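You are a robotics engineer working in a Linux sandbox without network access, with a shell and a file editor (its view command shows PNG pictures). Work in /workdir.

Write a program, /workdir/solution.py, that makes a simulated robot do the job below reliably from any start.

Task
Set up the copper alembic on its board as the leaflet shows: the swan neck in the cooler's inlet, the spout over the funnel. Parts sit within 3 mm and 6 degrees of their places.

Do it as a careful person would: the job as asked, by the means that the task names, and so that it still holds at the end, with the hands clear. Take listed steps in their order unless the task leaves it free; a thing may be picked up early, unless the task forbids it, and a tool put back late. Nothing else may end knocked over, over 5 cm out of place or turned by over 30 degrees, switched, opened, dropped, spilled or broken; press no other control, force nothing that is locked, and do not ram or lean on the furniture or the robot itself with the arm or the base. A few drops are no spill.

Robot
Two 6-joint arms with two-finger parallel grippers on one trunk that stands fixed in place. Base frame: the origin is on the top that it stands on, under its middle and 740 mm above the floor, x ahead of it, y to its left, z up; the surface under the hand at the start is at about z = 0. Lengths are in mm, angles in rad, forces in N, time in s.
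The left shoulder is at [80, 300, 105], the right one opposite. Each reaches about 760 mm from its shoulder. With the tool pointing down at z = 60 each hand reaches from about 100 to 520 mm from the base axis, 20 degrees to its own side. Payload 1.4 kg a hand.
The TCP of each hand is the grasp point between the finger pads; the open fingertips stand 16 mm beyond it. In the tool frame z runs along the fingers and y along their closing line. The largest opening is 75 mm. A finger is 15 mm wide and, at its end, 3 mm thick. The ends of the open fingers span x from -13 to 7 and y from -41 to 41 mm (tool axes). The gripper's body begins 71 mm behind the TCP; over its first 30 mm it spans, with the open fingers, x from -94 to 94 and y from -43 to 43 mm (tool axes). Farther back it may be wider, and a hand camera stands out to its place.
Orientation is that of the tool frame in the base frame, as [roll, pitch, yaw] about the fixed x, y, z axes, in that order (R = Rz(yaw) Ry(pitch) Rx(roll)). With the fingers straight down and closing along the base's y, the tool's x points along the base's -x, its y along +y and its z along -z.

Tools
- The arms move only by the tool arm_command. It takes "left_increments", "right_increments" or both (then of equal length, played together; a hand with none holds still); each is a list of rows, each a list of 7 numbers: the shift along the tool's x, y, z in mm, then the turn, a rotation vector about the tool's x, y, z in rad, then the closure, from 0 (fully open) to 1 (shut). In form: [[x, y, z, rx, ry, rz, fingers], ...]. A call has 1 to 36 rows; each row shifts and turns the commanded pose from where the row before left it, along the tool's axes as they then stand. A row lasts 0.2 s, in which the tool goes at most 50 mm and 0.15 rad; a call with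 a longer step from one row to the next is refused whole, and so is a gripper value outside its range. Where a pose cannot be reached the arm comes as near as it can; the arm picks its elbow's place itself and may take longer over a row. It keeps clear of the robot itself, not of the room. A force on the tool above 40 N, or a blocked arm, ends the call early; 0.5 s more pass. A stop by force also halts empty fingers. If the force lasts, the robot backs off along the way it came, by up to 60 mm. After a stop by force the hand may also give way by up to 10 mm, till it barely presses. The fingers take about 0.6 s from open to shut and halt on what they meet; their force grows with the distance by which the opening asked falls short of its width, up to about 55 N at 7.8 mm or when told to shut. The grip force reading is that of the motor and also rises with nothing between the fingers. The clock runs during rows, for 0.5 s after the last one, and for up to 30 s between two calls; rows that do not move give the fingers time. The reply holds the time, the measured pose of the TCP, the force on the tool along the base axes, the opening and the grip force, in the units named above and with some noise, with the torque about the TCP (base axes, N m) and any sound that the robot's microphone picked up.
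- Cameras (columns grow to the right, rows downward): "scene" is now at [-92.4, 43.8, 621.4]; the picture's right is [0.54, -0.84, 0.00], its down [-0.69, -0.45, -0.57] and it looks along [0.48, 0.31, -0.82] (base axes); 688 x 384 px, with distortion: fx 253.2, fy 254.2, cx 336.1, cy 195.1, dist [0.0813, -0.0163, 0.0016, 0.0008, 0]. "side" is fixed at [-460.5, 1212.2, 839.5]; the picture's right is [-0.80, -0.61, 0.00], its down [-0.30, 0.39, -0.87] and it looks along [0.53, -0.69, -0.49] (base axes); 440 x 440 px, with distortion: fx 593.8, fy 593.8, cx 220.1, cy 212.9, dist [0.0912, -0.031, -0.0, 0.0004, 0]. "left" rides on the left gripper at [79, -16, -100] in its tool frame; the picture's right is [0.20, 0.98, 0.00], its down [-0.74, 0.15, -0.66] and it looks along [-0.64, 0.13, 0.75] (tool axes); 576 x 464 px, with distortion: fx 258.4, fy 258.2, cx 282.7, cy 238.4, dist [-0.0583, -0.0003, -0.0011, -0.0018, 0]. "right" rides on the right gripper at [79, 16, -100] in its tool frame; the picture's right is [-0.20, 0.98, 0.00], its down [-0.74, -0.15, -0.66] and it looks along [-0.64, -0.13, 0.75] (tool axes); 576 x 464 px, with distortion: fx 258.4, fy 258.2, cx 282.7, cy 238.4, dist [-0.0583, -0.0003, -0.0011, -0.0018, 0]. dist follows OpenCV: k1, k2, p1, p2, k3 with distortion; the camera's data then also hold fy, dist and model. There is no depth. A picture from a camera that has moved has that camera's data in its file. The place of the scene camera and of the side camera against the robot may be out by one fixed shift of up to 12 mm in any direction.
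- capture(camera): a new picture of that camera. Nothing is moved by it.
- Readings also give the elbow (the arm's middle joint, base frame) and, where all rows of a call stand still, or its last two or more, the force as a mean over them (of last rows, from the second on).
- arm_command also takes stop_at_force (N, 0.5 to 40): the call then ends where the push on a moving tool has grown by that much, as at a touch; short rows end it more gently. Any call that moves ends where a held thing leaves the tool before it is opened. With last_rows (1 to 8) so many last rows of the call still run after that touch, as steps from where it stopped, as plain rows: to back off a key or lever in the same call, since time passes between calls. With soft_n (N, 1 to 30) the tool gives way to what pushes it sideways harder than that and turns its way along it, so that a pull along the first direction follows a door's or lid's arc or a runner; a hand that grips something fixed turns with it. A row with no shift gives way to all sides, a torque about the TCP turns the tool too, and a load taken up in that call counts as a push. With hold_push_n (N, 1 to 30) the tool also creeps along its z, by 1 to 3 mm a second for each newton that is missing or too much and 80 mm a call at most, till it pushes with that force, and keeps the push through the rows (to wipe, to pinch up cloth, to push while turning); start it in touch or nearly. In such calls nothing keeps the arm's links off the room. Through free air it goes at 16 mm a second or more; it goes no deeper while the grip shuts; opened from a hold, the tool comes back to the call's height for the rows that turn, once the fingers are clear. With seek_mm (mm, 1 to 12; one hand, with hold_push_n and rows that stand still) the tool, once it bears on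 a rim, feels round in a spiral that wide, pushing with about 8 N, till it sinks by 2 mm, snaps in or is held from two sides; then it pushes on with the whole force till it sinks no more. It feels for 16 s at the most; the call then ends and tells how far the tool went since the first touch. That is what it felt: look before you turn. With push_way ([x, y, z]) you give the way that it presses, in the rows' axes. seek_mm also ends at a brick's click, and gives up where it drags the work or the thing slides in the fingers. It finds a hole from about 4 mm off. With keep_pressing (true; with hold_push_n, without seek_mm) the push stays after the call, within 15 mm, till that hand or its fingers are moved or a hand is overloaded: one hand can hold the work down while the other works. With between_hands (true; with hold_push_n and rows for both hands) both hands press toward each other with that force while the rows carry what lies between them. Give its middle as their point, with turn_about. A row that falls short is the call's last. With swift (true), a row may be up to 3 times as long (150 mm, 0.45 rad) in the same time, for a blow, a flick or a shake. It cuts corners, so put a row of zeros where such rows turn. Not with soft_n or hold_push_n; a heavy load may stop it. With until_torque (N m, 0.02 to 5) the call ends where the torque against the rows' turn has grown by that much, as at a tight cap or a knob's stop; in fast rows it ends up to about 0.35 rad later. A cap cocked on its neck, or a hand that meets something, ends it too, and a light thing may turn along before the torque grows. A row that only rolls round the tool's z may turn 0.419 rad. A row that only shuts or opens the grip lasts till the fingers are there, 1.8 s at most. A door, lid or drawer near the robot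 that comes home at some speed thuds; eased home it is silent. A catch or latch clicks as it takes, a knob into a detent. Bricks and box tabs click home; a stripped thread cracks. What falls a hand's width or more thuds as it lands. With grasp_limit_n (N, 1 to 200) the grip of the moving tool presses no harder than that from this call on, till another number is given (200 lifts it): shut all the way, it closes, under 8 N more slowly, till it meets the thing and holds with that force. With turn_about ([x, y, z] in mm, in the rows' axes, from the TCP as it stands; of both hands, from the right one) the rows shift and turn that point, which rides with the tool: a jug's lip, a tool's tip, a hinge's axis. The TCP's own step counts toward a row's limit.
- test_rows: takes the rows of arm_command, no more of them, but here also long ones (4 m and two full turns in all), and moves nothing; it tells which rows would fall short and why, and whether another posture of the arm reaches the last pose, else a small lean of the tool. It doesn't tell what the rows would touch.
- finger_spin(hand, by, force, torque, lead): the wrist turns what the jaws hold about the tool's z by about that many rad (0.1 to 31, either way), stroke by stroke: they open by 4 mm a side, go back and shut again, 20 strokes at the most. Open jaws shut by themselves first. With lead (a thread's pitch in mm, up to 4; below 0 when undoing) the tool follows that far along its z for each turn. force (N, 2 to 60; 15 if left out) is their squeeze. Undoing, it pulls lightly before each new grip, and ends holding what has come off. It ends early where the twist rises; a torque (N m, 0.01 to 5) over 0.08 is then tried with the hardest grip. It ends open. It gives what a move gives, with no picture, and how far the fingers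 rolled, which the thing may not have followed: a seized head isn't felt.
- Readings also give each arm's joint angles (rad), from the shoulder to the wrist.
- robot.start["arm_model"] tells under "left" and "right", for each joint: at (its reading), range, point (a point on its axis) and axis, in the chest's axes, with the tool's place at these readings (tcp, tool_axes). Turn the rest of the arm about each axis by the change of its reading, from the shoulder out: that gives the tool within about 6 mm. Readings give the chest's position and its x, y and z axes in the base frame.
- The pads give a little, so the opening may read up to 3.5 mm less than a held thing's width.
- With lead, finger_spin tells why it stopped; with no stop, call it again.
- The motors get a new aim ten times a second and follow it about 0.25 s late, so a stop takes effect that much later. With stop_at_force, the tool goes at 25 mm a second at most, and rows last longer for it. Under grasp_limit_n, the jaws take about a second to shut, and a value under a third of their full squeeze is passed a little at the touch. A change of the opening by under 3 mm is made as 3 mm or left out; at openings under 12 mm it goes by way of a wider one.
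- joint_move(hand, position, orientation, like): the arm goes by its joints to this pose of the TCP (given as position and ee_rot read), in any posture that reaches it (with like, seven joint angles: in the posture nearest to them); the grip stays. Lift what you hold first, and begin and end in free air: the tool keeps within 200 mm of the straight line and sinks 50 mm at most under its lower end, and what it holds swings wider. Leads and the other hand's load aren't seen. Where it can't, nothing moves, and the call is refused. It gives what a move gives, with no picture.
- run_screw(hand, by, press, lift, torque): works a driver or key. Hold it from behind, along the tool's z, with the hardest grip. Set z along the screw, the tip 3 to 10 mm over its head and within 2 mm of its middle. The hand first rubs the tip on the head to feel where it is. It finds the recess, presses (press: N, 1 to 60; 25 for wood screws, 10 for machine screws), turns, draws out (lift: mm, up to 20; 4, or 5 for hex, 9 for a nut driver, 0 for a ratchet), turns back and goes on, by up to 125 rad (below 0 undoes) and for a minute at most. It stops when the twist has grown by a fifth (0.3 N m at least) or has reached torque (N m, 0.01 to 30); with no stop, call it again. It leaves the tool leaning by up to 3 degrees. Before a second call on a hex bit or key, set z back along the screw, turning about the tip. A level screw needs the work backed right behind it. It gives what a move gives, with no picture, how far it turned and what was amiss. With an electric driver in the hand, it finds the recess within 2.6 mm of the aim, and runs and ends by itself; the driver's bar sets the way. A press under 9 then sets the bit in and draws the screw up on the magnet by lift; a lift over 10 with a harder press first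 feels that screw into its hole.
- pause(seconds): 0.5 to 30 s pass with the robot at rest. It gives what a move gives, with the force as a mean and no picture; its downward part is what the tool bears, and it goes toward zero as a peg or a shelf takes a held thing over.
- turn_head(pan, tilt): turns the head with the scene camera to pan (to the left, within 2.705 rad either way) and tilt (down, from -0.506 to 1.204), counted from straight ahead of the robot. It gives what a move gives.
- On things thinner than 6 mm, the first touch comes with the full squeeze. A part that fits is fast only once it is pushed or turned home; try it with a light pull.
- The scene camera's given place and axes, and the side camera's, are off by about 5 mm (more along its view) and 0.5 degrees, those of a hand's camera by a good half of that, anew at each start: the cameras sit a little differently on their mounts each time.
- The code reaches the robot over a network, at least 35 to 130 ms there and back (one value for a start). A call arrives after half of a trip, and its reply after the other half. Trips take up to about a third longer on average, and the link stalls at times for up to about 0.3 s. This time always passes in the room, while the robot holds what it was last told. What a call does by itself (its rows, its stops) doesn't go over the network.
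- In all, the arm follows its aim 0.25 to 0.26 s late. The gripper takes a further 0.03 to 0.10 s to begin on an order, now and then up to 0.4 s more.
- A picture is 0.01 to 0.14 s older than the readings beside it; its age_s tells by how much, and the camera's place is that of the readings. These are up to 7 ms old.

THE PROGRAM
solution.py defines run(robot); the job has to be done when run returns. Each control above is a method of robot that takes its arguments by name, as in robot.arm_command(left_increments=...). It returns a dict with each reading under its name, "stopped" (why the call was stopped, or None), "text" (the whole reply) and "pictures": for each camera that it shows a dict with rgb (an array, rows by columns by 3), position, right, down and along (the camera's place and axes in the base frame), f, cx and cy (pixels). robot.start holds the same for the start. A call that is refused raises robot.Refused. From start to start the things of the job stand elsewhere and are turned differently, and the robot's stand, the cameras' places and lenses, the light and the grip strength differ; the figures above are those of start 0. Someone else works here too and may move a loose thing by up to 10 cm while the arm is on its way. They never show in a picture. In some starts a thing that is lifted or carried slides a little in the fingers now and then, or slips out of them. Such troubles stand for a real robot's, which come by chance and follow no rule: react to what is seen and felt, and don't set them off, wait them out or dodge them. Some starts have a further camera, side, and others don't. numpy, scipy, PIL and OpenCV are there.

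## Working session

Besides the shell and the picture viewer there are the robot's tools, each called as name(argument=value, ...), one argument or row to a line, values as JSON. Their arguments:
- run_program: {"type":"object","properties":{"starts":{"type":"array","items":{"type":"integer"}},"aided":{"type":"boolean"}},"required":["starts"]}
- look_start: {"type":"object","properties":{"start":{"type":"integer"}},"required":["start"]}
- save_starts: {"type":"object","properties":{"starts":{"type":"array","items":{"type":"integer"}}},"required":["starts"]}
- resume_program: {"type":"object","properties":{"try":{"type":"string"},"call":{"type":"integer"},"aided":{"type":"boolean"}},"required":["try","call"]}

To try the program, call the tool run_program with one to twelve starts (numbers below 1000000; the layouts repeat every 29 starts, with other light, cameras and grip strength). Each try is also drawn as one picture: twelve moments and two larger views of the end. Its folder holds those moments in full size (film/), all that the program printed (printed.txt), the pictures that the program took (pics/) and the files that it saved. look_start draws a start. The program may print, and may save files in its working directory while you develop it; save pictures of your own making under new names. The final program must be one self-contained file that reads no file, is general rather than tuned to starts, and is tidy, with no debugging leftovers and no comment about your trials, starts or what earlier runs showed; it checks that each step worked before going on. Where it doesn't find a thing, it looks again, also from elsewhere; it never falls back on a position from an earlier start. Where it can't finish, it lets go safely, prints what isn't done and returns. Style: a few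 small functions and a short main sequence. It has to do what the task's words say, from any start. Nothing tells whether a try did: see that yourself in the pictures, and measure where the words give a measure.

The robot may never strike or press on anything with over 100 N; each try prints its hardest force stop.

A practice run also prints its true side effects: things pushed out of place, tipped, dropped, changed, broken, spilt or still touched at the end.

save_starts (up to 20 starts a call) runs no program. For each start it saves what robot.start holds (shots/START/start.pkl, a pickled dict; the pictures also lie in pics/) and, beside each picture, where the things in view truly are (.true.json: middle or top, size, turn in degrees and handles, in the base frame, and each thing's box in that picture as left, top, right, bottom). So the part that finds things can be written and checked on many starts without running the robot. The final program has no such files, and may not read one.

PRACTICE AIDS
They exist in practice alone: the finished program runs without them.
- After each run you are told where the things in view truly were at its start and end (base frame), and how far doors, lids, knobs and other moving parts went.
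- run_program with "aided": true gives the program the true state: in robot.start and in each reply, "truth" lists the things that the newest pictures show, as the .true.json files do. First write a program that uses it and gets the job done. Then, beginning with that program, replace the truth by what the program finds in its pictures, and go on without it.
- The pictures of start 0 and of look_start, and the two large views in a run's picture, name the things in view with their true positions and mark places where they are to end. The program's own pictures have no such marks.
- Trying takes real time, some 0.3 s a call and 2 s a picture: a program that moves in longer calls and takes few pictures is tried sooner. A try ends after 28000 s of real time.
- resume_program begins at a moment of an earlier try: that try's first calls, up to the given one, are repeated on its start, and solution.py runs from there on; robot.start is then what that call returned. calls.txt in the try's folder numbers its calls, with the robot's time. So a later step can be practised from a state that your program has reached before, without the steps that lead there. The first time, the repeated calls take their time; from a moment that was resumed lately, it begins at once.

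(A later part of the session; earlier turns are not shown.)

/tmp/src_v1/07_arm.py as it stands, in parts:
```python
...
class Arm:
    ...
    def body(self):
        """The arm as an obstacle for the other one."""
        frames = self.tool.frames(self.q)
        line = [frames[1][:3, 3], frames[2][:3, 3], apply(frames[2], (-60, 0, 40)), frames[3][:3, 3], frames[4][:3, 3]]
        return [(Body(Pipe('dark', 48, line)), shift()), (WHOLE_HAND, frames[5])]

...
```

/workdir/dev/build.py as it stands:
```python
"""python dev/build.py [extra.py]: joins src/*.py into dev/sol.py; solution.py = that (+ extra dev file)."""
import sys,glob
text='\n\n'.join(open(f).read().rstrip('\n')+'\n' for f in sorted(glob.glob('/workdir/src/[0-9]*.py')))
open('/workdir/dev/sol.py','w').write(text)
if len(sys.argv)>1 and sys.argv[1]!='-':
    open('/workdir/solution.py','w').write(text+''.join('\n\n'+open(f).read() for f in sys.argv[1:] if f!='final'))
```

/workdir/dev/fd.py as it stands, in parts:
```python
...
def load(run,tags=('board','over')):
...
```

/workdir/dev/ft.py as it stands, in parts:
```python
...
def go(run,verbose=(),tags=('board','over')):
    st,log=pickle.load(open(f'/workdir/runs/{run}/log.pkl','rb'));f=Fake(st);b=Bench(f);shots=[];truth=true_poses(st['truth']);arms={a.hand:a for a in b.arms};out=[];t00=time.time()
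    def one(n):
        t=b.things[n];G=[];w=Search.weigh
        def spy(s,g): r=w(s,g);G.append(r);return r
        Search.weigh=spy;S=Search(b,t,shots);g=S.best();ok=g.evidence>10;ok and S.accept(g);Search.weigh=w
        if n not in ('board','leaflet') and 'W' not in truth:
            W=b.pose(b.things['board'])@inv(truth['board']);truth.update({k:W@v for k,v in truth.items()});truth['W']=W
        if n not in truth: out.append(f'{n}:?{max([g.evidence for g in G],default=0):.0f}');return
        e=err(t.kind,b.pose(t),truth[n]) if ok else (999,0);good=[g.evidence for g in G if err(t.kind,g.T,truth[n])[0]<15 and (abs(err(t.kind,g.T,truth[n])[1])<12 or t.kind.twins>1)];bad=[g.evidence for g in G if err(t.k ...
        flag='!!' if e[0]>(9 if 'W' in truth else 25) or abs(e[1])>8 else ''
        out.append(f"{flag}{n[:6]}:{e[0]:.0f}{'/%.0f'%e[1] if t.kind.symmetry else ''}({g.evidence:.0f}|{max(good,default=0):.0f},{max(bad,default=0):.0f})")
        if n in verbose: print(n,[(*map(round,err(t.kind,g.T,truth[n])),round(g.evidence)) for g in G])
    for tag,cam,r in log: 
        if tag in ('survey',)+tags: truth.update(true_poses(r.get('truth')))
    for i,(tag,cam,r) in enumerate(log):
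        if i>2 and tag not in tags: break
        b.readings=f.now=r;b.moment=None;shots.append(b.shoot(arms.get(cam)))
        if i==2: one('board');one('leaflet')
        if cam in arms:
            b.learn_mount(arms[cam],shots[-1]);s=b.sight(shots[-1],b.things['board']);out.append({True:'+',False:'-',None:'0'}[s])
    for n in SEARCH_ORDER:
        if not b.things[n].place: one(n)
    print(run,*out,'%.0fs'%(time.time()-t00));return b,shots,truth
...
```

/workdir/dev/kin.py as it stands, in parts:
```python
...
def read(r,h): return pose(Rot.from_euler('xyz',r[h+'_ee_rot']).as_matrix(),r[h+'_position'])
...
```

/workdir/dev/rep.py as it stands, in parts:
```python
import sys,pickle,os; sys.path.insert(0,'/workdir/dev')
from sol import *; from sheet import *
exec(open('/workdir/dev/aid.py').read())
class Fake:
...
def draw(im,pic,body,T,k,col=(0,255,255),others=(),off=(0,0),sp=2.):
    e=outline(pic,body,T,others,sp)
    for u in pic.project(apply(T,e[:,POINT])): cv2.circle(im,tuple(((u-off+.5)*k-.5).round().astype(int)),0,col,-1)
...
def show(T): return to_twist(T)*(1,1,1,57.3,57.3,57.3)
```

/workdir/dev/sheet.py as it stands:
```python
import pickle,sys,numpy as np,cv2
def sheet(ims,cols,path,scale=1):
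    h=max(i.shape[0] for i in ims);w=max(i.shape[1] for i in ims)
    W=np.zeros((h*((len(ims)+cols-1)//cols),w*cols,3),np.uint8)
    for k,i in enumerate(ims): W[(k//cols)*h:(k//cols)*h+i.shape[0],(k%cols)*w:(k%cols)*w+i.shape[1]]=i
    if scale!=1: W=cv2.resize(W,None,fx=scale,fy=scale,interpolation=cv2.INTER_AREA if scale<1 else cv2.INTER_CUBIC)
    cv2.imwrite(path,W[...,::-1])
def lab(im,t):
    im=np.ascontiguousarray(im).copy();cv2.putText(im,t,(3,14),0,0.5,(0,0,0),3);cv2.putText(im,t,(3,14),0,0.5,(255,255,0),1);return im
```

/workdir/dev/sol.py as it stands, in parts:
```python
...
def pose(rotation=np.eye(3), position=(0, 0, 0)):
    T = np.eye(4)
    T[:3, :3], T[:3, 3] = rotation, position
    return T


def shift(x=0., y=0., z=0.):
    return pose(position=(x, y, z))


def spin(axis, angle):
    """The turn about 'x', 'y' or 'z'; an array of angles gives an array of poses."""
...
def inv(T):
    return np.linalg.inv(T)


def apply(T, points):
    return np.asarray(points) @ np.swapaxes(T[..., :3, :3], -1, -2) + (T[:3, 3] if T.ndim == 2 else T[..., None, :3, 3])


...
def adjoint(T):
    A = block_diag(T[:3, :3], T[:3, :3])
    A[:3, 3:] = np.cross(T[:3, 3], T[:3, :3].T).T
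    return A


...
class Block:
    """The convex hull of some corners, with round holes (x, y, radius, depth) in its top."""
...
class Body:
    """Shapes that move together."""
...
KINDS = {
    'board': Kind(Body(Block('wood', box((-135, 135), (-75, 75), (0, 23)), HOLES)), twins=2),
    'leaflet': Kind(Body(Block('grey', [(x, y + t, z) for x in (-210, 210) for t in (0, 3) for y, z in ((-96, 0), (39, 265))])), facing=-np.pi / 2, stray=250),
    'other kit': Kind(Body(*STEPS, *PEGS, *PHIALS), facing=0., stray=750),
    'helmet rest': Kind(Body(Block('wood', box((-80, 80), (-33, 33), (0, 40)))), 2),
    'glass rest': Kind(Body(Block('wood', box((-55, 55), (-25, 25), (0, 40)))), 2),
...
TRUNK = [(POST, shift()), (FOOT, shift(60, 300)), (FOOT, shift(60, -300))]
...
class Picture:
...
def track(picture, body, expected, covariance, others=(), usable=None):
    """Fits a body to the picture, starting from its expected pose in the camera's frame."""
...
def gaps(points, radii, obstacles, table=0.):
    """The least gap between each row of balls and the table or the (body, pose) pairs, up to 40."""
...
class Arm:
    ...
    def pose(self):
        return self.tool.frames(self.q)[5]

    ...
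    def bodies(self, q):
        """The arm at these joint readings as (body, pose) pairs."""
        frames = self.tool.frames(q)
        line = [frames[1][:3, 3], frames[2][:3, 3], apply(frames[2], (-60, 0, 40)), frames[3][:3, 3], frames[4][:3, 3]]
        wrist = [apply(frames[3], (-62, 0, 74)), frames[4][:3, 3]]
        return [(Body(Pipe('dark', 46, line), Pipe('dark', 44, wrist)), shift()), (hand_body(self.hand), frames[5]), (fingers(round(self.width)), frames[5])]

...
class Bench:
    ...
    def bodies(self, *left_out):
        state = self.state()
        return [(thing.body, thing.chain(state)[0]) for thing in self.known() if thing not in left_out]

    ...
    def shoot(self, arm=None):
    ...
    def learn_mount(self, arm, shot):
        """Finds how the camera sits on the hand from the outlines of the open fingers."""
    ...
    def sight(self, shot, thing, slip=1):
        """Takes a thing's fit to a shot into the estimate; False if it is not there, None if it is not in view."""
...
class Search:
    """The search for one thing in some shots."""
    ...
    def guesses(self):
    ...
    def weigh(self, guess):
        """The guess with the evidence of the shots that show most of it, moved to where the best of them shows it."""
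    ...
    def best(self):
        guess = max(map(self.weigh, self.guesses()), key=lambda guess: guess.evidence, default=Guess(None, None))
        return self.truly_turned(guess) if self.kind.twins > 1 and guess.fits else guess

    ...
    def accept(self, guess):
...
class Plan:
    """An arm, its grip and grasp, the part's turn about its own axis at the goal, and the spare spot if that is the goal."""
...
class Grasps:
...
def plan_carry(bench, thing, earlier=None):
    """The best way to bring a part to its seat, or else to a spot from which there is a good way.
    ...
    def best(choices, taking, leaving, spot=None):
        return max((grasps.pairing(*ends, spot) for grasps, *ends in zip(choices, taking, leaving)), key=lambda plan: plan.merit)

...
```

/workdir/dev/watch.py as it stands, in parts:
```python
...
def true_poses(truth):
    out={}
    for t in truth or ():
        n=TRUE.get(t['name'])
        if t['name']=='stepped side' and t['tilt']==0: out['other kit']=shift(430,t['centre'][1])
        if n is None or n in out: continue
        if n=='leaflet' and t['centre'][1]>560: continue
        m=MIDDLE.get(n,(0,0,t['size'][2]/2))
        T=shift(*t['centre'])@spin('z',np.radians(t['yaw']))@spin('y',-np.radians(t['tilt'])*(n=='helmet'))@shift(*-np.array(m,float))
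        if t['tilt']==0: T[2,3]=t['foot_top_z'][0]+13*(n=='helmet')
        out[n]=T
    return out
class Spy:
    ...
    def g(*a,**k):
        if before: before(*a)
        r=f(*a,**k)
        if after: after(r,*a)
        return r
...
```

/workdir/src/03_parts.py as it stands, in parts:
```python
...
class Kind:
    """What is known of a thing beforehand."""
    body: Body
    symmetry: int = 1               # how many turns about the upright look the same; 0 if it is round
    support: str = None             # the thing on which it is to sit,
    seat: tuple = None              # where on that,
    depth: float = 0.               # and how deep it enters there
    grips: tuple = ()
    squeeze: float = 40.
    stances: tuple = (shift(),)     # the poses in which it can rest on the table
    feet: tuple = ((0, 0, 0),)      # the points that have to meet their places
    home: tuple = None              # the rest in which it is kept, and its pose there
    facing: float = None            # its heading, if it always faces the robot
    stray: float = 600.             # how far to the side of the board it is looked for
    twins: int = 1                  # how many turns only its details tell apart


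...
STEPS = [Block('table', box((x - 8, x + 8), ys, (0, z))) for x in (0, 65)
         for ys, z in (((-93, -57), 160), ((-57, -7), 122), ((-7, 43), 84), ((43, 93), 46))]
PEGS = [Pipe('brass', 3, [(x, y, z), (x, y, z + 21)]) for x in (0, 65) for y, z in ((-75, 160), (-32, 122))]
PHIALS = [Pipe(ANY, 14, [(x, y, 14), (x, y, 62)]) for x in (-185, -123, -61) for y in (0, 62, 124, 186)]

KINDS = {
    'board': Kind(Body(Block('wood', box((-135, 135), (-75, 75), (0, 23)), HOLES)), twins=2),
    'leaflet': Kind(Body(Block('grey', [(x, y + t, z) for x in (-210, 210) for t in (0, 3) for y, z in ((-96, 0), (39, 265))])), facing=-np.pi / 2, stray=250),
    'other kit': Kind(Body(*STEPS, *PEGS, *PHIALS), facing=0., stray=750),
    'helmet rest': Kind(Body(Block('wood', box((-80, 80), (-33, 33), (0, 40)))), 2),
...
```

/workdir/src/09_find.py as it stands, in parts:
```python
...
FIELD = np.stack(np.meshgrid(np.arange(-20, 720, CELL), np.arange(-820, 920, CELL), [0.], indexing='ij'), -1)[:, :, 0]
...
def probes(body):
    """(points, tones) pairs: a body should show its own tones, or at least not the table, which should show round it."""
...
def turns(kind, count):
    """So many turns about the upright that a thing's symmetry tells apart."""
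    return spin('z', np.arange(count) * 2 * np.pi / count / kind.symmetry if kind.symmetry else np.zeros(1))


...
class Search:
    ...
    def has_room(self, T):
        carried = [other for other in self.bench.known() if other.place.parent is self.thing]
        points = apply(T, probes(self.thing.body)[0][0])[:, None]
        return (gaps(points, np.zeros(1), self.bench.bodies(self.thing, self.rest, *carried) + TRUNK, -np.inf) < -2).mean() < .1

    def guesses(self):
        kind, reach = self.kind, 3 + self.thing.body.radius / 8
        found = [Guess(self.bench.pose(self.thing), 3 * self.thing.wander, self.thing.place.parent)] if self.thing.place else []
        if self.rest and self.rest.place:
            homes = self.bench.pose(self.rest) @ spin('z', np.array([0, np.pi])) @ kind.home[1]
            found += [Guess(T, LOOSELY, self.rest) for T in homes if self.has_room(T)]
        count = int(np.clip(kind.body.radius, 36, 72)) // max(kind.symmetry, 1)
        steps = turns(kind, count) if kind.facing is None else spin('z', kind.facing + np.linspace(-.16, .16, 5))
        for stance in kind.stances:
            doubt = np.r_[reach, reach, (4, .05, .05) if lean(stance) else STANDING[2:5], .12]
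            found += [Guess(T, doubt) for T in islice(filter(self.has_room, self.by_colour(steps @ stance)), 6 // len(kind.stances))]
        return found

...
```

```bash
cd /workdir && cat > /tmp/kit.py <<'EOF'
import sys; sys.path.insert(0,'/workdir/dev')
from rep import *
for run in sys.argv[1:]:
    st,log=pickle.load(open(f'/workdir/runs/{run}/log.pkl','rb'));f=Fake(st);b=Bench(f);shots=[];truth=true_poses(st['truth']);arms={a.hand:a for a in b.arms};B=b.things['board']
    for i,(tag,cam,r) in enumerate(log):
        truth.update(true_poses(r.get('truth')))
        b.readings=f.now=r;b.moment=None;shots.append(b.shoot(arms.get(cam)))
        if i==2:
            for n in ('board','leaflet'): S=Search(b,b.things[n],shots);S.accept(S.best())
        if cam in arms: b.learn_mount(arms[cam],shots[-1]);b.sight(shots[-1],B)
    W=b.pose(B)@inv(truth['board']);K=W@truth['other kit'];S=Search(b,b.things['other kit'],shots);G=S.guesses()
    print(run,[show(inv(K)@g.T)[[0,1,5]].round().astype(int).tolist() for g in G],G[0].doubt)
    for r,y in ((None,.12),(15,.04),(15,.04)):
        print('   ',r,[round(S.weigh(replace(g,doubt=g.doubt if r is None else np.r_[r,r,g.doubt[2:5],y])).evidence) for g in G])
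EOF
export OMP_NUM_THREADS=1 OPENBLAS_NUM_THREADS=1; (python /tmp/kit.py 017_start37 017_start52 017_start43 017_start31 > /tmp/o1 2>&1 &  python /tmp/kit.py 017_start40 017_start44 017_start54 017_start57 > /tmp/o2 2>&1; wait); cat /tmp/o1 /tmp/o2
```

```text
017_start37 [[-410, 185, 0], [-410, 125, 0], [5, -6, 0], [-15, 99, 0], [-10, 44, 0], [-410, 60, 0]] [30.64 30.64  0.    0.    0.    0.12]
    None [-32, -4, 185, 128, 191, -41]
    15 [-47, -6, 219, 74, 189, -56]
    15 [-38, -4, 212, 9, 203, -51]
017_start52 [[-6, -10, 1], [-2, 45, 10], [-25, -100, -8], [-19, -150, -4], [58, 16, 6], [-67, -1, 1]] [30.64 30.64  0.    0.    0.    0.12]
    None [63, 55, -74, -148, -2, 81]
    15 [64, 13, -80, -156, -36, 89]
    15 [66, 16, -80, -151, -39, 86]
017_start43 [[260, 152, -9], [270, 192, -9], [186, -924, 10], [156, -929, 1], [-435, 179, 10], [176, -899, 10]] [30.64 30.64  0.    0.    0.    0.12]
    None [-50, -30, -179, -167, -55, -132]
    15 [-60, -23, -177, -104, -66, -131]
    15 [-57, -43, -179, -106, -67, -131]
017_start31 [[-6, 0, 0], [135, -860, -4], [155, -850, 0], [-11, 55, 0], [140, -910, 0], [54, -20, 0]] [30.64 30.64  0.    0.    0.    0.12]
    None [77, -222, -210, 67, -160, 50]
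    15 [84, -144, -143, 52, -129, 50]
    15 [83, -144, -135, 51, -130, 50]
017_start40 [[3, 0, 0], [112, 176, 0], [112, 206, 0], [-17, 100, 0], [3, 60, 0], [217, 177, -9]] [30.64 30.64  0.    0.    0.    0.12]
    None [120, -15, -2, 85, 119, -68]
    15 [118, -32, -17, 15, 120, -48]
    15 [119, -47, -12, 31, 120, -53]
017_start44 [[-7, -7, 0], [112, 188, 5], [222, 223, -5], [222, 163, -5], [-2, 58, 0], [-22, 38, 0]] [30.64 30.64  0.    0.    0.    0.12]
    None [90, -62, -40, -65, 88, 88]
    15 [90, -54, -68, -73, 75, 75]
    15 [90, -49, -70, -67, 73, 76]
017_start54 [[-395, 214, 9], [-405, 189, 0], [-1, -6, 0], [-11, 119, 4], [120, 173, 0], [-1, 59, 0]] [30.64 30.64  0.    0.    0.    0.12]
    None [-112, -125, 150, 48, -101, 120]
    15 [-47, -29, 149, -18, -101, 149]
    15 [-47, -26, 149, -49, -105, 149]
017_start57 [[-6, -6, 1], [-7, 29, 1], [3, 54, 5], [-7, 89, 1], [-72, 33, -4], [-64, -132, 1]] [30.64 30.64  0.    0.    0.    0.12]
    None [70, 71, 73, 24, -42, -169]
    15 [70, 74, 41, 0, -38, -180]
    15 [70, 74, 49, 2, -38, -169]
```

```bash
cd /workdir && cat dev/pics.py; python - <<'EOF'
import sys; sys.path.insert(0,'/workdir/dev')
from rep import *
rows=[]
for run in ('017_start43','017_start37'):
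    st,log=pickle.load(open(f'/workdir/runs/{run}/log.pkl','rb'))
    ims=[r['pictures'][c]['rgb'] for t,c,r in log]
    L=[r['pictures'][c]['rgb'] for t,c,r in log if t=='over' and c=='left']
    rows.append(np.hstack([cv2.resize(i,(int(i.shape[1]*384/i.shape[0]),384)) for i in [ims[1]]+L[:2]]))
w=max(r.shape[1] for r in rows)
cv2.imwrite('/tmp/a.png',np.vstack([np.pad(r,((0,0),(0,w-r.shape[1]),(0,0))) for r in rows])[...,::-1])
EOF
```

```text
"""python dev/pics.py RUN tagprefix [cols] [scale] [first:last]: contact sheet of logged pictures"""
import sys,pickle; sys.path.insert(0,'/workdir/dev')
from sheet import *
st,log=pickle.load(open(f'/workdir/runs/{sys.argv[1]}/log.pkl','rb'))
ims=[lab(r['pictures'][c]['rgb'][::-1,::-1] if c in('left','right') else r['pictures'][c]['rgb'],f'{i} {t} {c}') for i,(t,c,r) in enumerate(log) if any(t.startswith(p) for p in sys.argv[2].split(','))]
if len(sys.argv)>5: ims=ims[slice(*[int(x) if x else None for x in sys.argv[5].split(':')])]
sheet(ims,int(sys.argv[3]) if len(sys.argv)>3 else 4,'/tmp/a.png',float(sys.argv[4]) if len(sys.argv)>4 else .7)
```

View /tmp/a.png

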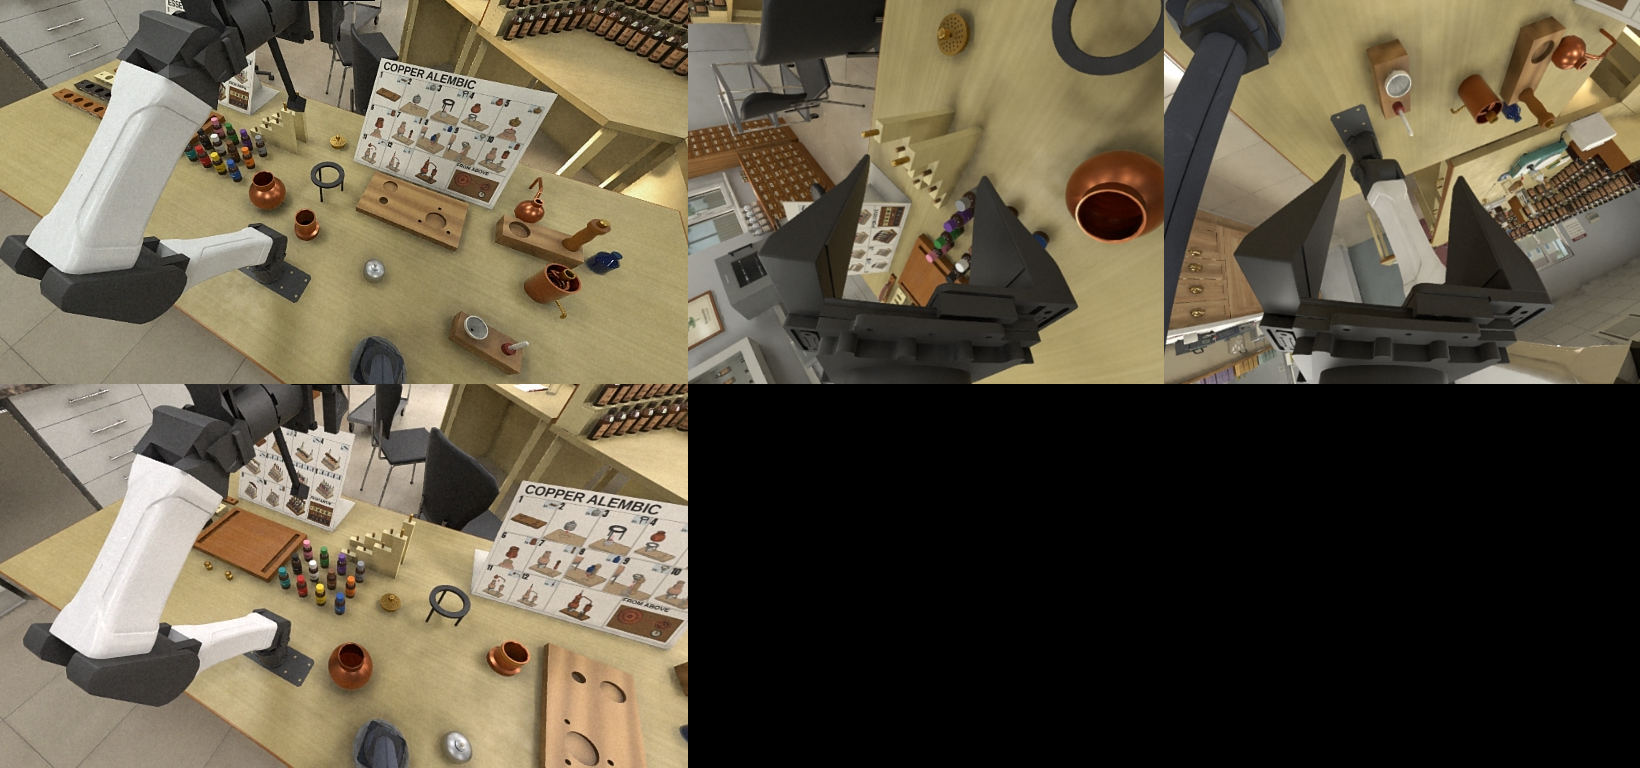

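```bash
cd /workdir && python - <<'EOF'
def sub(path, old, new, count=1):
    s=open(path).read(); assert s.count(old)>=1, (path, old); open(path,'w').write(s.replace(old,new,count))
sub('src/09_find.py','''        points = apply(T, probes(self.thing.body)[0][0])[:, None]
        return (gaps(points, np.zeros(1), self.bench.bodies(self.thing, self.rest, *carried) + TRUNK, -np.inf) < -2).mean() < .1
''','''        points = apply(T, probes(self.thing.body)[0][0])
        taken = gaps(points[:, None], np.zeros(1), self.bench.bodies(self.thing, self.rest, *carried) + TRUNK, -np.inf) < -2
        return (taken | (points[:, 0] < FIELD[0, 0, 0]) | (points[:, 0] > FIELD[-1, 0, 0])).mean() < .1
''')
sub('src/09_find.py','3 + self.thing.body.radius / 8','min(20, 3 + self.thing.body.radius / 8)')
sub('src/09_find.py','6 // len(kind.stances)','(6 if kind.support else 10) // len(kind.stances)')
EOF
python dev/build.py dev/watch.py; sed -i 's/for r,y in .*/for r,y in ((None,.12),):/' /tmp/kit.py
export OMP_NUM_THREADS=1 OPENBLAS_NUM_THREADS=1; (python /tmp/kit.py 017_start37 017_start52 017_start43 017_start31 > /tmp/o1 2>&1 &  python /tmp/kit.py 017_start40 017_start44 017_start54 017_start57 > /tmp/o2 2>&1; wait); cat /tmp/o1 /tmp/o2; python - <<'EOF'
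import pickle
tr=pickle.load(open('/workdir/truth.pkl','rb'))
print(list(tr))
for s in range(29):
    print(s,[round(x) for x in tr['still board'][s]['centre'][:2]],[round(x) for x in tr['stepped side'][s]['centre'][:2]] if s in tr['stepped side'] else None,[round(x) for x in tr['leaflet'][s]['centre'][:2]] if s in tr['leaflet'] else None,end=' | ')
EOF
```

```text
017_start37 [[5, -6, 0], [-15, 99, 0], [-10, 44, 0], [105, 144, -9], [115, 164, 0], [-30, 144, 0], [225, 159, -5], [65, -6, 0], [5, -61, 0], [135, 164, 9]] [20.   20.    0.    0.    0.    0.12]
    None [183, 120, 204, -10, -28, -54, -38, 219, 215, -60]
017_start52 [[-6, -10, 1], [-2, 45, 10], [-25, -100, -8], [-19, -150, -4], [58, 16, 6], [-67, -1, 1], [139, -863, 10], [71, -134, 6], [75, -104, 10], [-76, -41, -8]] [20.   20.    0.    0.    0.    0.12]
    None [63, 59, -78, -186, 26, 22, -305, -192, -137, -54]
017_start43 [[260, 147, -9], [269, 192, -9], [186, -924, 10], [156, -929, 1], [176, -899, 10], [1, -1, 1], [160, -859, 5], [175, -829, 10], [266, 92, -4], [-70, -297, -4]] [20.   20.    0.    0.    0.    0.12]
    None [-48, -12, -191, -153, -125, 57, -115, -116, -110, -196]
017_start31 [[-6, 0, 0], [135, -860, -5], [155, -850, 0], [-11, 55, 0], [140, -910, 0], [54, -20, 0], [59, 10, 0], [-126, -251, 9], [180, -840, 9], [160, -820, 9]] [20.   20.    0.    0.    0.    0.12]
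    None [82, -192, -131, 80, -128, 48, 67, -224, -163, -149]
017_start40 [[3, 0, 0], [112, 176, 0], [112, 206, 0], [-18, 100, 0], [3, 60, 0], [217, 177, -9], [227, 212, -4], [107, 106, 0], [68, 5, 0], [262, 212, 5]] [20.   20.    0.    0.    0.    0.12]
    None [118, -26, -4, 83, 121, -49, -43, -67, 107, -49]
017_start44 [[-7, -7, 0], [113, 188, 5], [223, 223, -5], [223, 163, -5], [-2, 58, 0], [-22, 38, 0], [113, 223, 5], [-17, 153, 5], [-27, 98, 0], [-42, 63, -9]] [20.   20.    0.    0.    0.    0.12]
    None [90, -61, -41, -70, 92, 77, -44, -33, 46, 43]
017_start54 [[-1, -7, 0], [0, 58, 0], [120, 173, 0], [-10, 119, 4], [120, 238, 0], [-40, 119, -9], [-45, 169, -9], [-35, 79, -9], [-45, 214, -9], [230, 173, -5]] [20.   20.    0.    0.    0.    0.12]
    None [149, 148, -123, 5, -27, -82, -13, 22, -23, -72]
017_start57 [[-5, -6, 1], [-6, 29, 1], [4, 54, 5], [-6, 89, 1], [-71, 28, -4], [-64, -132, 1], [-69, -82, -4], [-64, -102, 1], [-14, -86, -4], [-24, -106, -8]] [20.   20.    0.    0.    0.    0.12]
    None [71, 69, 56, 20, -70, -170, -85, -122, -10, -63]
['still board', 'spirit burner', 'burner tripod', 'copper pot', 'herb sieve', 'herb column', 'cooler pillar', 'receiver bottle', 'small funnel', 'coil cooler', 'swan neck helmet', 'still thermometer', 'leaflet', 'helmet rest', 'glass rest', 'stepped side', 'essence phial']
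0 [298, 186] [430, 715] [605, 228] | 1 [214, 87] [430, 615] [589, 120] | 2 [239, 234] None None | 3 [309, -115] [495, 415] None | 4 [391, -235] [495, 315] None | 5 [329, 95] [495, 615] [614, 90] | 6 [345, -196] [495, 315] None | 7 [345, 93] [430, 615] [591, 122] | 8 [263, -337] None None | 9 [354, 194] [430, 715] [594, 178] | 10 [350, -229] [495, 315] None | 11 [265, -223] None None | 12 [346, -327] None None | 13 [259, 207] [430, 715] [591, 158] | 14 [391, 61] [495, 565] None | 15 [293, -206] [495, 315] None | 16 [341, -289] None None | 17 [381, 44] [495, 465] None | 18 [307, 222] [430, 715] [567, 230] | 19 [373, -78] [495, 415] None | 20 [302, 200] [430, 715] [595, 281] | 21 [317, -300] None None | 22 [339, 93] [495, 615] None | 23 [333, 196] [430, 715] [559, 254] | 24 [279, -319] None None | 25 [356, -393] None None | 26 [339, -20] [495, 515] None | 27 [292, 189] [430, 715] [558, 203] | 28 [322, 115] [495, 615] [612, 116] | 
```

```bash
cd /workdir && python - <<'EOF'
import pickle,glob,json
for f in sorted(glob.glob('/workdir/runs/017_start*/log.pkl')):
    st,log=pickle.load(open(f,'rb'));seen={}
    for t,c,r in log:
        for x in r.get('truth') or ():
            if x['name'] not in ('still board','spirit burner','burner tripod','copper pot','herb sieve','herb column','cooler pillar','receiver bottle','small funnel','coil cooler','swan neck helmet','still thermometer','helmet rest','glass rest','essence phial'):
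                seen[(x['name'],*[round(v) for v in x['centre']])]=([round(v) for v in x['size']],round(x['yaw']))
    print(f[14:25],[(k,v) for k,v in seen.items() if k[0] in('leaflet','stepped side')] if f[-10:-8]!='37' else seen)
EOF
```

```text
017_start31 [(('leaflet', 610, 213, 133), ([420, 193, 265], -91)), (('stepped side', 430, 715, 92), ([16, 186, 184], 180)), (('stepped side', 495, 715, 92), ([16, 186, 184], 180))]
017_start37 {('leaflet', 592, -280, 133): ([420, 193, 265], -83), ('stepped side', 430, 215, 92): ([16, 186, 184], 180), ('stepped side', 495, 215, 92): ([16, 186, 184], 180)}
017_start40 [(('stepped side', 430, 315, 92), ([16, 186, 184], 180)), (('leaflet', 576, -146, 133), ([420, 193, 265], -90)), (('stepped side', 495, 315, 92), ([16, 186, 184], 180))]
017_start43 [(('leaflet', 587, 79, 133), ([420, 193, 265], -88)), (('stepped side', 430, 565, 92), ([16, 186, 184], 180))]
017_start44 [(('stepped side', 430, 315, 92), ([16, 186, 184], 180)), (('leaflet', 603, -173, 133), ([420, 193, 265], -90)), (('stepped side', 495, 315, 92), ([16, 186, 184], 180))]
017_start52 [(('leaflet', 559, 254, 133), ([420, 193, 265], -91)), (('stepped side', 430, 715, 92), ([16, 186, 184], 180)), (('stepped side', 495, 715, 92), ([16, 186, 184], 180))]
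017_start54 [(('leaflet', 612, -361, 133), ([420, 193, 265], -91)), (('stepped side', 430, 115, 92), ([16, 186, 184], 180)), (('stepped side', 495, 115, 92), ([16, 186, 184], 180))]
017_start57 [(('leaflet', 612, 116, 133), ([420, 193, 265], -91)), (('stepped side', 430, 615, 92), ([16, 186, 184], 180)), (('stepped side', 495, 615, 92), ([16, 186, 184], 180))]
```

```bash
cd /workdir && python - <<'EOF'
import sys; sys.path.insert(0,'/workdir/dev')
from rep import *
ims=[]
for run,ky in (('017_start54',115),('017_start37',215),('017_start40',315)):
    st,log=pickle.load(open(f'/workdir/runs/{run}/log.pkl','rb'))
    for k in (1,2):
        p=Picture(log[k][2]['pictures']['scene']);im=cv2.resize(p.rgb,None,fx=2,fy=2,interpolation=cv2.INTER_CUBIC)
        draw(im,p,KINDS['other kit'].body,inv(p.given)@shift(430,ky),2)
        draw(im,p,KINDS['leaflet'].body,inv(p.given)@shift(600,ky+340)@spin('z',-np.pi/2),2,(255,0,0))
        ims.append(im[:420,:900])
cv2.imwrite('/tmp/a.png',np.vstack([np.hstack(ims[i:i+2]) for i in (0,2,4)])[...,::-1])
EOF
```

```text
(no output)
```

View /tmp/a.png

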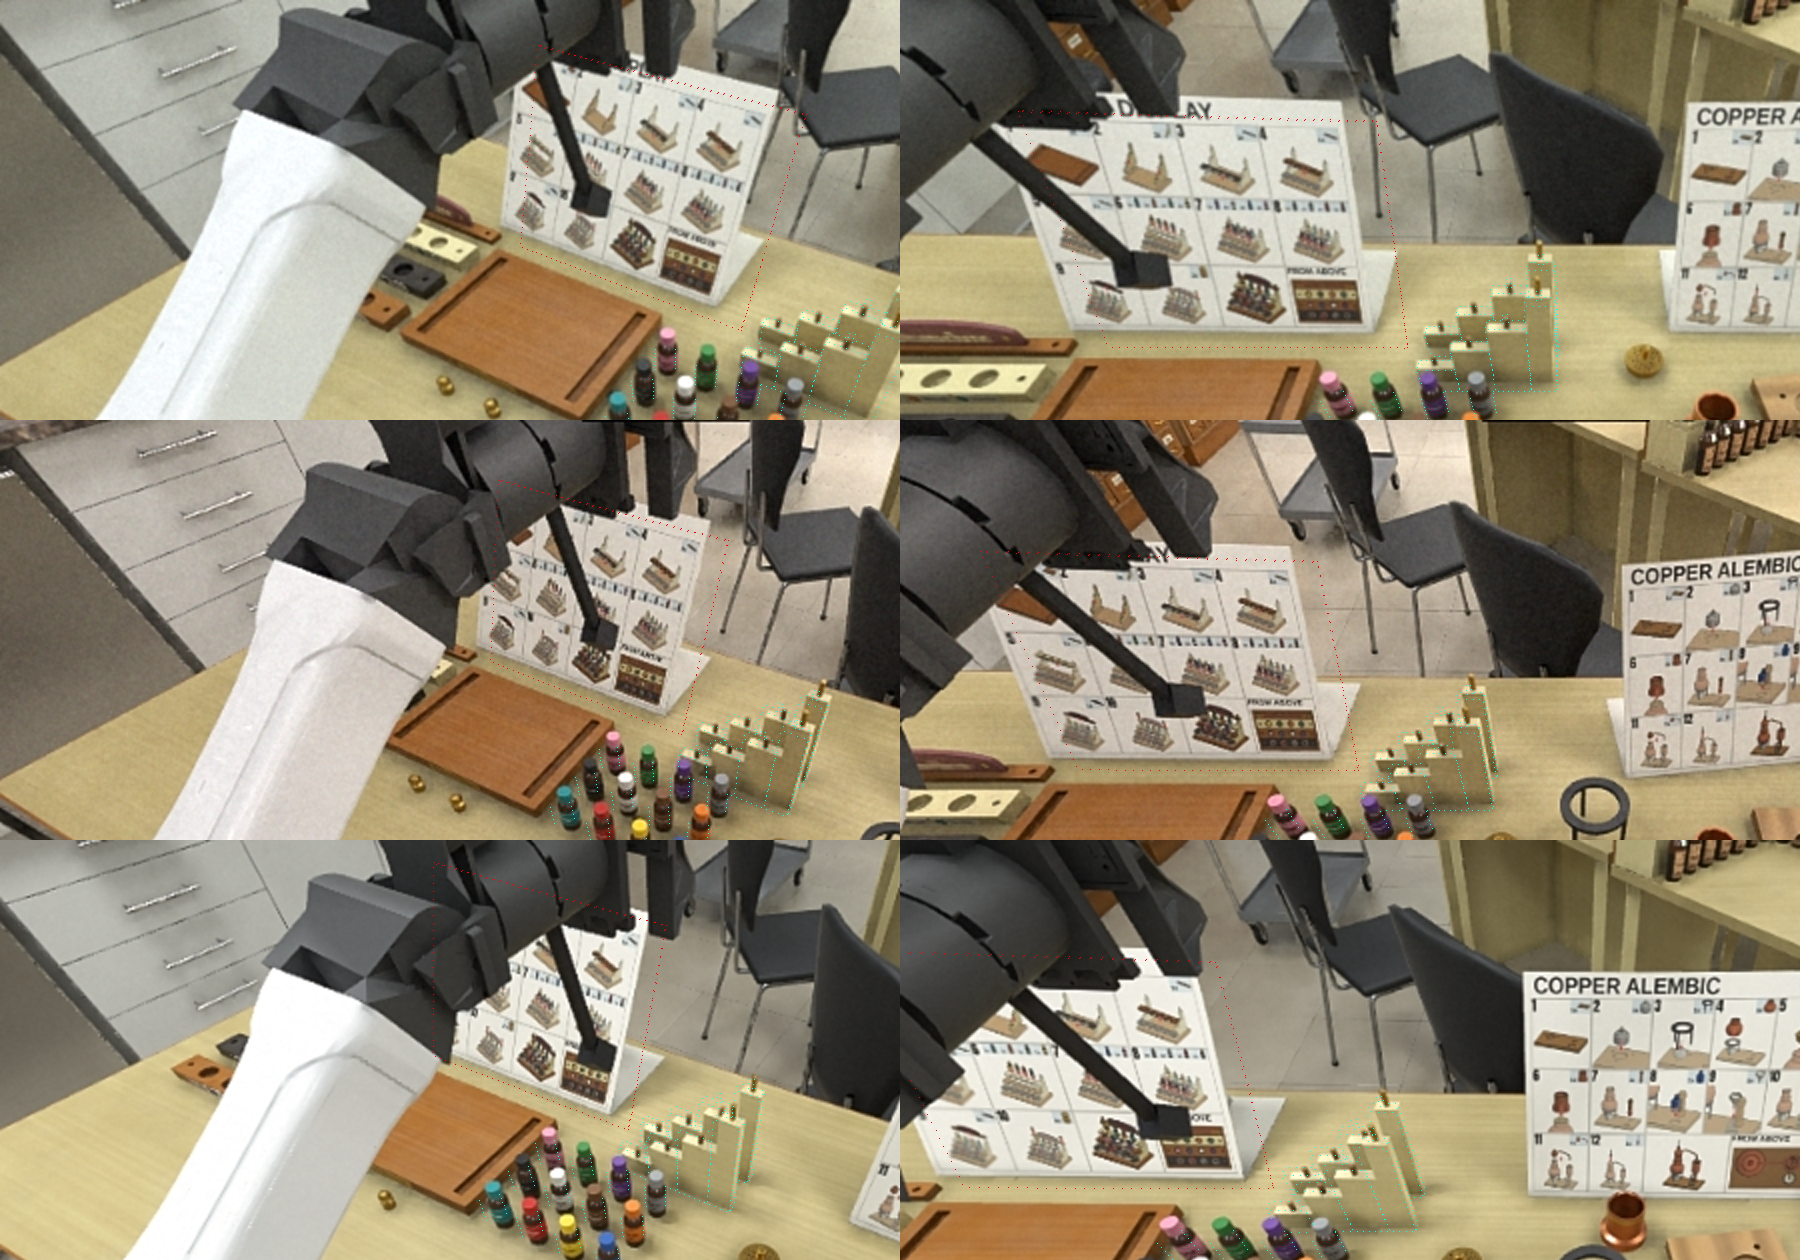

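```bash
cd /workdir && python - <<'EOF'
def sub(path, old, new, count=1):
    s=open(path).read(); assert s.count(old)>=1, (path, old); open(path,'w').write(s.replace(old,new,count))
sub('src/03_parts.py','''
KINDS = {''','''CARD = np.array([(x + thickness, y, z) for x, z in ((-96, 0), (39, 265)) for thickness in (0, 3) for y in (-210, 210)])

KINDS = {''')
sub('src/03_parts.py','''Kind(Body(Block('grey', [(x, y + t, z) for x in (-210, 210) for t in (0, 3) for y, z in ((-96, 0), (39, 265))])), facing=-np.pi / 2, stray=250),''','''Kind(Body(Block('grey', CARD)), facing=True, stray=250),''')
sub('src/03_parts.py','''*PHIALS), facing=0., stray=750)''','''*PHIALS, Block('grey', CARD + (205, 385, 0))), facing=True, stray=750)''')
sub('src/03_parts.py','''    facing: float = None            # its heading, if it always faces the robot''','''    facing: bool = False            # whether it always faces the robot''')
sub('src/09_find.py','''turns(kind, count) if kind.facing is None else spin('z', kind.facing + np.linspace(-.16, .16, 5))''','''spin('z', np.linspace(-.16, .16, 9)) if kind.facing else turns(kind, count)''')
sub('src/09_find.py','''STANDING[2:5], .12]''','''STANDING[2:5], .04 if kind.facing else .12]''')
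sub('dev/aid.py','''        out[n]=T
''','''        out[n]=T@spin('z',np.pi/2) if n=='leaflet' else T
''')
sub('dev/watch.py','''        out[n]=T
''','''        out[n]=T@spin('z',np.pi/2) if n=='leaflet' else T
''')
sub('dev/plantest.py',"@spin('z',-np.pi/2)","")
EOF
python dev/build.py dev/watch.py
python - <<'EOF'
import sys; sys.path.insert(0,'/workdir/dev')
from rep import *
for run,ky in (('017_start54',115),('017_start37',215),('017_start40',315)):
    st,log=pickle.load(open(f'/workdir/runs/{run}/log.pkl','rb'));f=Fake(st);b=Bench(f)
    for k in (1,2):
        b.readings=f.now=log[k][2];b.moment=None;s=b.shoot();p=s.picture;out=[]
        for body,T in ((Body(*STEPS,*PEGS,*PHIALS),shift(430,ky)),(KINDS['leaflet'].body,shift(635,ky+385))):
            E=inv(p.given)@T;sw=adjoint(E)*(10,10,.01,1e-4,1e-4,.02);m=track(p,body,E,sw@sw.T,s.robot);out+=[show(inv(T)@p.given@m.T)[[0,1,5]],round(m.quality,2)]
        print(run,*out)
EOF
export OMP_NUM_THREADS=1 OPENBLAS_NUM_THREADS=1; (python /tmp/kit.py 017_start37 017_start52 017_start43 017_start31 > /tmp/o1 2>&1 &  python /tmp/kit.py 017_start40 017_start44 017_start54 017_start57 > /tmp/o2 2>&1; wait); cat /tmp/o1 /tmp/o2
```

```text
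017_start54 [13.14  5.79 -0.8 ] 0.44 [10.9  12.19 -0.08] 0.47
017_start54 [17.24  5.83 -0.65] 0.45 [14.44 13.28  0.47] 0.49
017_start37 [13.79  0.13 -0.74] 0.49 [-6.87  1.01 -0.16] 0.54
017_start37 [12.31 -0.47 -0.84] 0.5 [-9.65 -0.82 -0.34] 0.51
017_start40 [ 9.18  0.86 -1.51] 0.4 [-14.81  -4.55  -1.26] 0.41
017_start40 [12.61  2.77 -1.34] 0.4 [-11.93   1.25  -0.52] 0.52
017_start37 [[-55, 149, -9], [-50, 104, -9], [15, 64, 7], [-5, 144, -9], [-15, 69, 4], [-40, 74, -7], [20, 194, -2], [20, 99, -2], [0, -21, -7], [-10, 109, -9]] [20.   20.    0.    0.    0.    0.04]
    None [49, 24, 127, 33, 120, 71, 40, 71, 165, 56]
017_start52 [[-7, 0, 1], [-6, -20, -1], [-11, -40, -8], [-25, -100, -8], [-11, -285, -1], [-8, 70, 10], [-215, -379, -4], [-12, -250, -1], [-41, -286, -1], [21, -125, 1]] [20.   20.    0.    0.    0.    0.04]
    None [32, 35, -30, -79, -185, 26, -222, -183, -195, -104]
017_start43 [[-71, -292, -4], [-45, -297, -2], [-96, -252, -9], [-3, -16, -4], [-57, -142, 1], [-12, -131, -4], [-52, -117, -9], [-8, -66, -2], [1, 24, -4], [-37, -161, -9]] [20.   20.    0.    0.    0.    0.04]
    None [-148, -158, -127, 47, -126, -147, -106, 28, 41, -152]
017_start31 [[-6, -10, -5], [-36, -70, -9], [-1, 80, 7], [-6, -390, -7], [-1, 50, 7], [-136, -251, 9], [-140, -436, -9], [-206, -236, -5], [-201, -271, 2], [-241, -216, -9]] [20.   20.    0.    0.    0.    0.04]
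    None [47, -67, -22, -190, 21, -115, -271, -184, -137, -221]
017_start40 [[-8, 145, 3], [3, 0, 0], [-17, 40, -9], [-48, 175, -9], [-58, 150, -9], [27, 115, 0], [18, 50, 3], [-52, 5, -9], [17, 210, 0], [-57, 75, -9]] [20.   20.    0.    0.    0.    0.04]
    None [6, 52, 42, -5, 0, 21, 28, 33, -1, 38]
017_start44 [[3, 3, 0], [-42, 128, -9], [-52, 13, -9], [-17, 163, -9], [-17, 43, -9], [-12, 143, -9], [43, 158, -2], [-7, 218, 9], [-22, 98, 0], [-42, 188, -9]] [20.   20.    0.    0.    0.    0.04]
    None [6, -22, 4, -7, 17, -40, 4, -17, 15, -31]
017_start54 [[1, -7, 0], [11, -52, 7], [-14, 208, -7], [1, 148, 2], [-39, 208, -9], [-44, -2, -7], [6, 58, 4], [-14, 23, -9], [-4, 183, -5], [-9, 108, 4]] [20.   20.    0.    0.    0.    0.04]
    None [55, 40, 5, -50, -14, 37, 55, 50, 0, -50]
017_start57 [[-15, -16, -8], [-20, -66, -4], [-16, 34, -8], [-74, -137, -4], [-19, -101, -6], [-83, -162, -8], [-138, -168, -8], [-69, -77, -4], [-124, -133, -8], [55, -5, 1]] [20.   20.    0.    0.    0.    0.04]
    None [35, 40, 24, -108, -46, -110, -128, -46, -90, -14]
```

```bash
cd /workdir && python - <<'EOF'
def sub(path, old, new, count=1):
    s=open(path).read(); assert s.count(old)>=1, (path, old); open(path,'w').write(s.replace(old,new,count))
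sub('src/03_parts.py',""", Block('grey', CARD + (205, 385, 0))), facing""","""), facing""")
sub('src/03_parts.py','''CARD = np.array([(x + thickness, y, z) for x, z in ((-96, 0), (39, 265)) for thickness in (0, 3) for y in (-210, 210)])''','''CARD = [(x + thickness, y, z) for x, z in ((-96, 0), (39, 265)) for thickness in (0, 3) for y in (-210, 210)]''')
sub('src/09_find.py','np.linspace(-.16, .16, 9)','np.linspace(-.16, .16, 5)')
EOF
python dev/build.py dev/watch.py
export OMP_NUM_THREADS=1 OPENBLAS_NUM_THREADS=1; (python /tmp/kit.py 017_start37 017_start52 017_start43 017_start31 > /tmp/o1 2>&1 &  python /tmp/kit.py 017_start40 017_start44 017_start54 017_start57 > /tmp/o2 2>&1; wait); grep None /tmp/o1 /tmp/o2
python dev/plantest.py 8 24 25 12 21 16 23 17
```

```text
/tmp/o1:    None [217, 152, 201, -13, -15, 15, -1, -43, 179, -42]
/tmp/o1:    None [65, 12, -76, -163, -9, 40, -307, -202, -178, -13]
/tmp/o1:    None [-180, -160, -67, -31, -112, -168, 56, -15, -134, -219]
/tmp/o1:    None [86, -166, -175, 60, -133, 50, 56, -204, -163, -155]
/tmp/o2:    None [118, -28, -10, 93, 120, -64, -40, -16, 106, -52]
/tmp/o2:    None [93, -34, -71, -59, -67, 92, 76, -39, -53, 39]
/tmp/o2:    None [121, -79, 121, -123, -21, -91, -76, -40, -55, -30]
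/tmp/o2:    None [67, 69, 46, 22, -73, -185, -36, -86, -14, -57]Traceback (most recent call last):
  File "/workdir/dev/plantest.py", line 16, in <module>
    t=b.things[n];p=plan_carry(b,t);out.append(f"{p.arm.hand[0]}{np.degrees(lean(p.grasp@spin('y',np.pi))):2.0f}:{p.merit:.2f}{chr(32 if p.spot is None else 42)}" if p.merit else '   ---   ')
                    ~~~~~~~~~~^^^^^
  File "/workdir/dev/sol.py", line 1437, in plan_carry
    raise NoWay(f'no grasp brings the {thing.name} to its place')
sol.NoWay: no grasp brings the thermometer to its place
```

```bash
cd /workdir && python - <<'EOF'
s=open('dev/plantest.py').read()
s=s.replace("t=b.things[n];p=plan_carry(b,t);out","t=b.things[n]\n        try: p=plan_carry(b,t)\n        except NoWay: p=Plan(0,*[None]*5)\n        out")
open('dev/plantest.py','w').write(s)
EOF
export OMP_NUM_THREADS=1 OPENBLAS_NUM_THREADS=1; (python dev/plantest.py $(seq 0 14) > /tmp/o1 2>&1 & python dev/plantest.py $(seq 15 28) > /tmp/o2 2>&1; wait); cat /tmp/o1 /tmp/o2
```

```text
 0 l 7:0.53  l28:0.84  l28:0.97  l28:0.74  l28:0.93  r35:0.92  l35:0.55  l21:0.69  r42:0.74  r28:0.44* l49:0.78  13s
 1 l14:0.56  l28:0.87  l28:0.92  l28:0.78  l28:0.94  r28:0.95  l 7:0.68  l28:0.71  r35:0.68  r42:0.65  l53:0.72  9s
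 2 l21:0.59  l28:0.84  l28:0.97  l35:0.65  l35:0.54  r28:0.97  r28:0.68  l21:0.72  l28:0.96  l56:0.62  l53:0.68  7s
 3 l21:0.60  l28:0.84  r28:0.97  l35:0.73  l60:0.50  r28:0.98  r28:0.68  r28:0.72  r28:0.94  r42:0.79  r49:0.73  10s
 4 r21:0.60  r28:0.87  r28:0.98  r28:0.78  r28:0.94  r28:0.97  r14:0.36  r21:0.74  r28:0.80  r35:0.44* r53:0.77  15s
 5 l21:0.59  l21:0.82  l28:0.94  l28:0.78  l28:0.88  r28:0.98  r28:0.65  l28:0.72  l28:0.90  l42:0.77  l49:0.76  10s
 6 r28:0.55  r28:0.86  r28:0.98  r28:0.78  l49:0.71  r28:0.98  r28:0.69  r28:0.72  r28:0.84  r53:0.65  r49:0.78  10s
 7 l21:0.57  l28:0.87  l28:0.98  l42:0.64  r42:0.77  r28:0.97  l14:0.69  l28:0.73  r28:0.47* r21:0.46* l49:0.78  15s
 8 r14:0.59  r28:0.79  r28:0.75  r35:0.56  l60:0.66  r60:0.54  r28:0.66  r28:0.68  r28:0.42* r49:0.32*    ---    23s
 9 l14:0.56  l28:0.87  l28:0.96  l28:0.78  l28:0.95  l35:0.92  l14:0.69  l28:0.74  r21:0.45* r28:0.46* l49:0.77  8s
10 r14:0.54  r28:0.82  r28:0.97  r28:0.78  r35:0.92  r28:0.98  r21:0.49  r21:0.74  r28:0.47* r46:0.73  r49:0.75  10s
11 r14:0.57  r28:0.84  r28:0.98  r28:0.78  r28:0.93  r21:0.86  r14:0.67  r14:0.57  r35:0.58  r21:0.40* r49:0.61  17s
12 r21:0.60  r28:0.82  r28:0.98  r28:0.78  r42:0.80  r35:0.92  r28:0.74  r21:0.72  r28:0.49* r46:0.74  r49:0.74  10s
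13 l21:0.60  l28:0.82  l28:0.98  l28:0.76  l35:0.87  l28:0.93  l14:0.69  l21:0.74  l35:0.46  r21:0.45* l53:0.75  8s
14 r21:0.60  l28:0.86  l28:0.96  l35:0.73  r49:0.77  r28:0.98  r21:0.40* l28:0.74  r28:0.50* r49:0.71  l53:0.77  8s
15 r14:0.49  l28:0.88  r28:0.96  l42:0.68  r35:0.87  r28:0.94  r14:0.60  r21:0.65  r28:0.86  r46:0.69  r53:0.56  8s
16 r42:0.51  r28:0.84  r28:0.98  r42:0.68  r28:0.92  r28:0.98  r28:0.70  r28:0.75  r28:0.47* r21:0.44* r49:0.77  12s
17 l21:0.60  r28:0.84  l28:0.92  l28:0.77     ---    r28:0.98  r28:0.67  l35:0.67  r35:0.57  r56:0.71  l49:0.77  10s
18 l21:0.54  l28:0.86  l28:0.98  l28:0.74  l42:0.73  r28:0.97  l28:0.70  l28:0.75  r21:0.47* r21:0.46* l53:0.75  14s
19 r21:0.60  r28:0.85  r42:0.87  r28:0.78  l46:0.84  r28:0.97  r14:0.68  r21:0.70  r28:0.93  r21:0.45* r49:0.75  12s
20 l 7:0.57  l28:0.85  l28:0.97  l28:0.78  l35:0.85  r28:0.98  l28:0.72  l28:0.74  l28:0.66  l60:0.56  l53:0.77  11s
21 r14:0.59  r28:0.83  r28:0.93  r35:0.69  r35:0.82  r28:0.93  r 7:0.65  r28:0.68  r28:0.91  r46:0.66  r53:0.61  10s
22 l14:0.55  l28:0.83  l28:0.93  l28:0.78  l28:0.94  r28:0.98  r28:0.69  l28:0.72  r28:0.91  r56:0.69  l49:0.78  10s
23 l53:0.32  l28:0.88  l28:0.91  l28:0.78  l28:0.94  r28:0.98  l28:0.70  l28:0.74  r35:0.73  r21:0.45* l53:0.77  9s
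24 r14:0.59  r28:0.81  r28:0.82  r35:0.54  r35:0.70  r42:0.76  r 7:0.65  r21:0.69  r28:0.47* r56:0.30*    ---    21s
25 r21:0.57  r28:0.80  r28:0.97  r28:0.77  r28:0.94  r35:0.92  r14:0.63  r28:0.73  r28:0.90  r42:0.80  r53:0.77  10s
26 r21:0.60  l28:0.82  l28:0.93  r35:0.72  l35:0.83  r28:0.98  r28:0.71  r28:0.72  r35:0.75  r21:0.43* l53:0.78  16s
27 l14:0.48  l28:0.82  l28:0.96  l35:0.72  l42:0.74  r35:0.92  r28:0.70  r28:0.74  l35:0.75  r70:0.56  l53:0.66  7s
28 r49:0.47  l28:0.86  l28:0.98  l28:0.74  l42:0.78  r28:0.98  l14:0.51  l28:0.70  r28:0.97  r21:0.44* l49:0.76  10s
```

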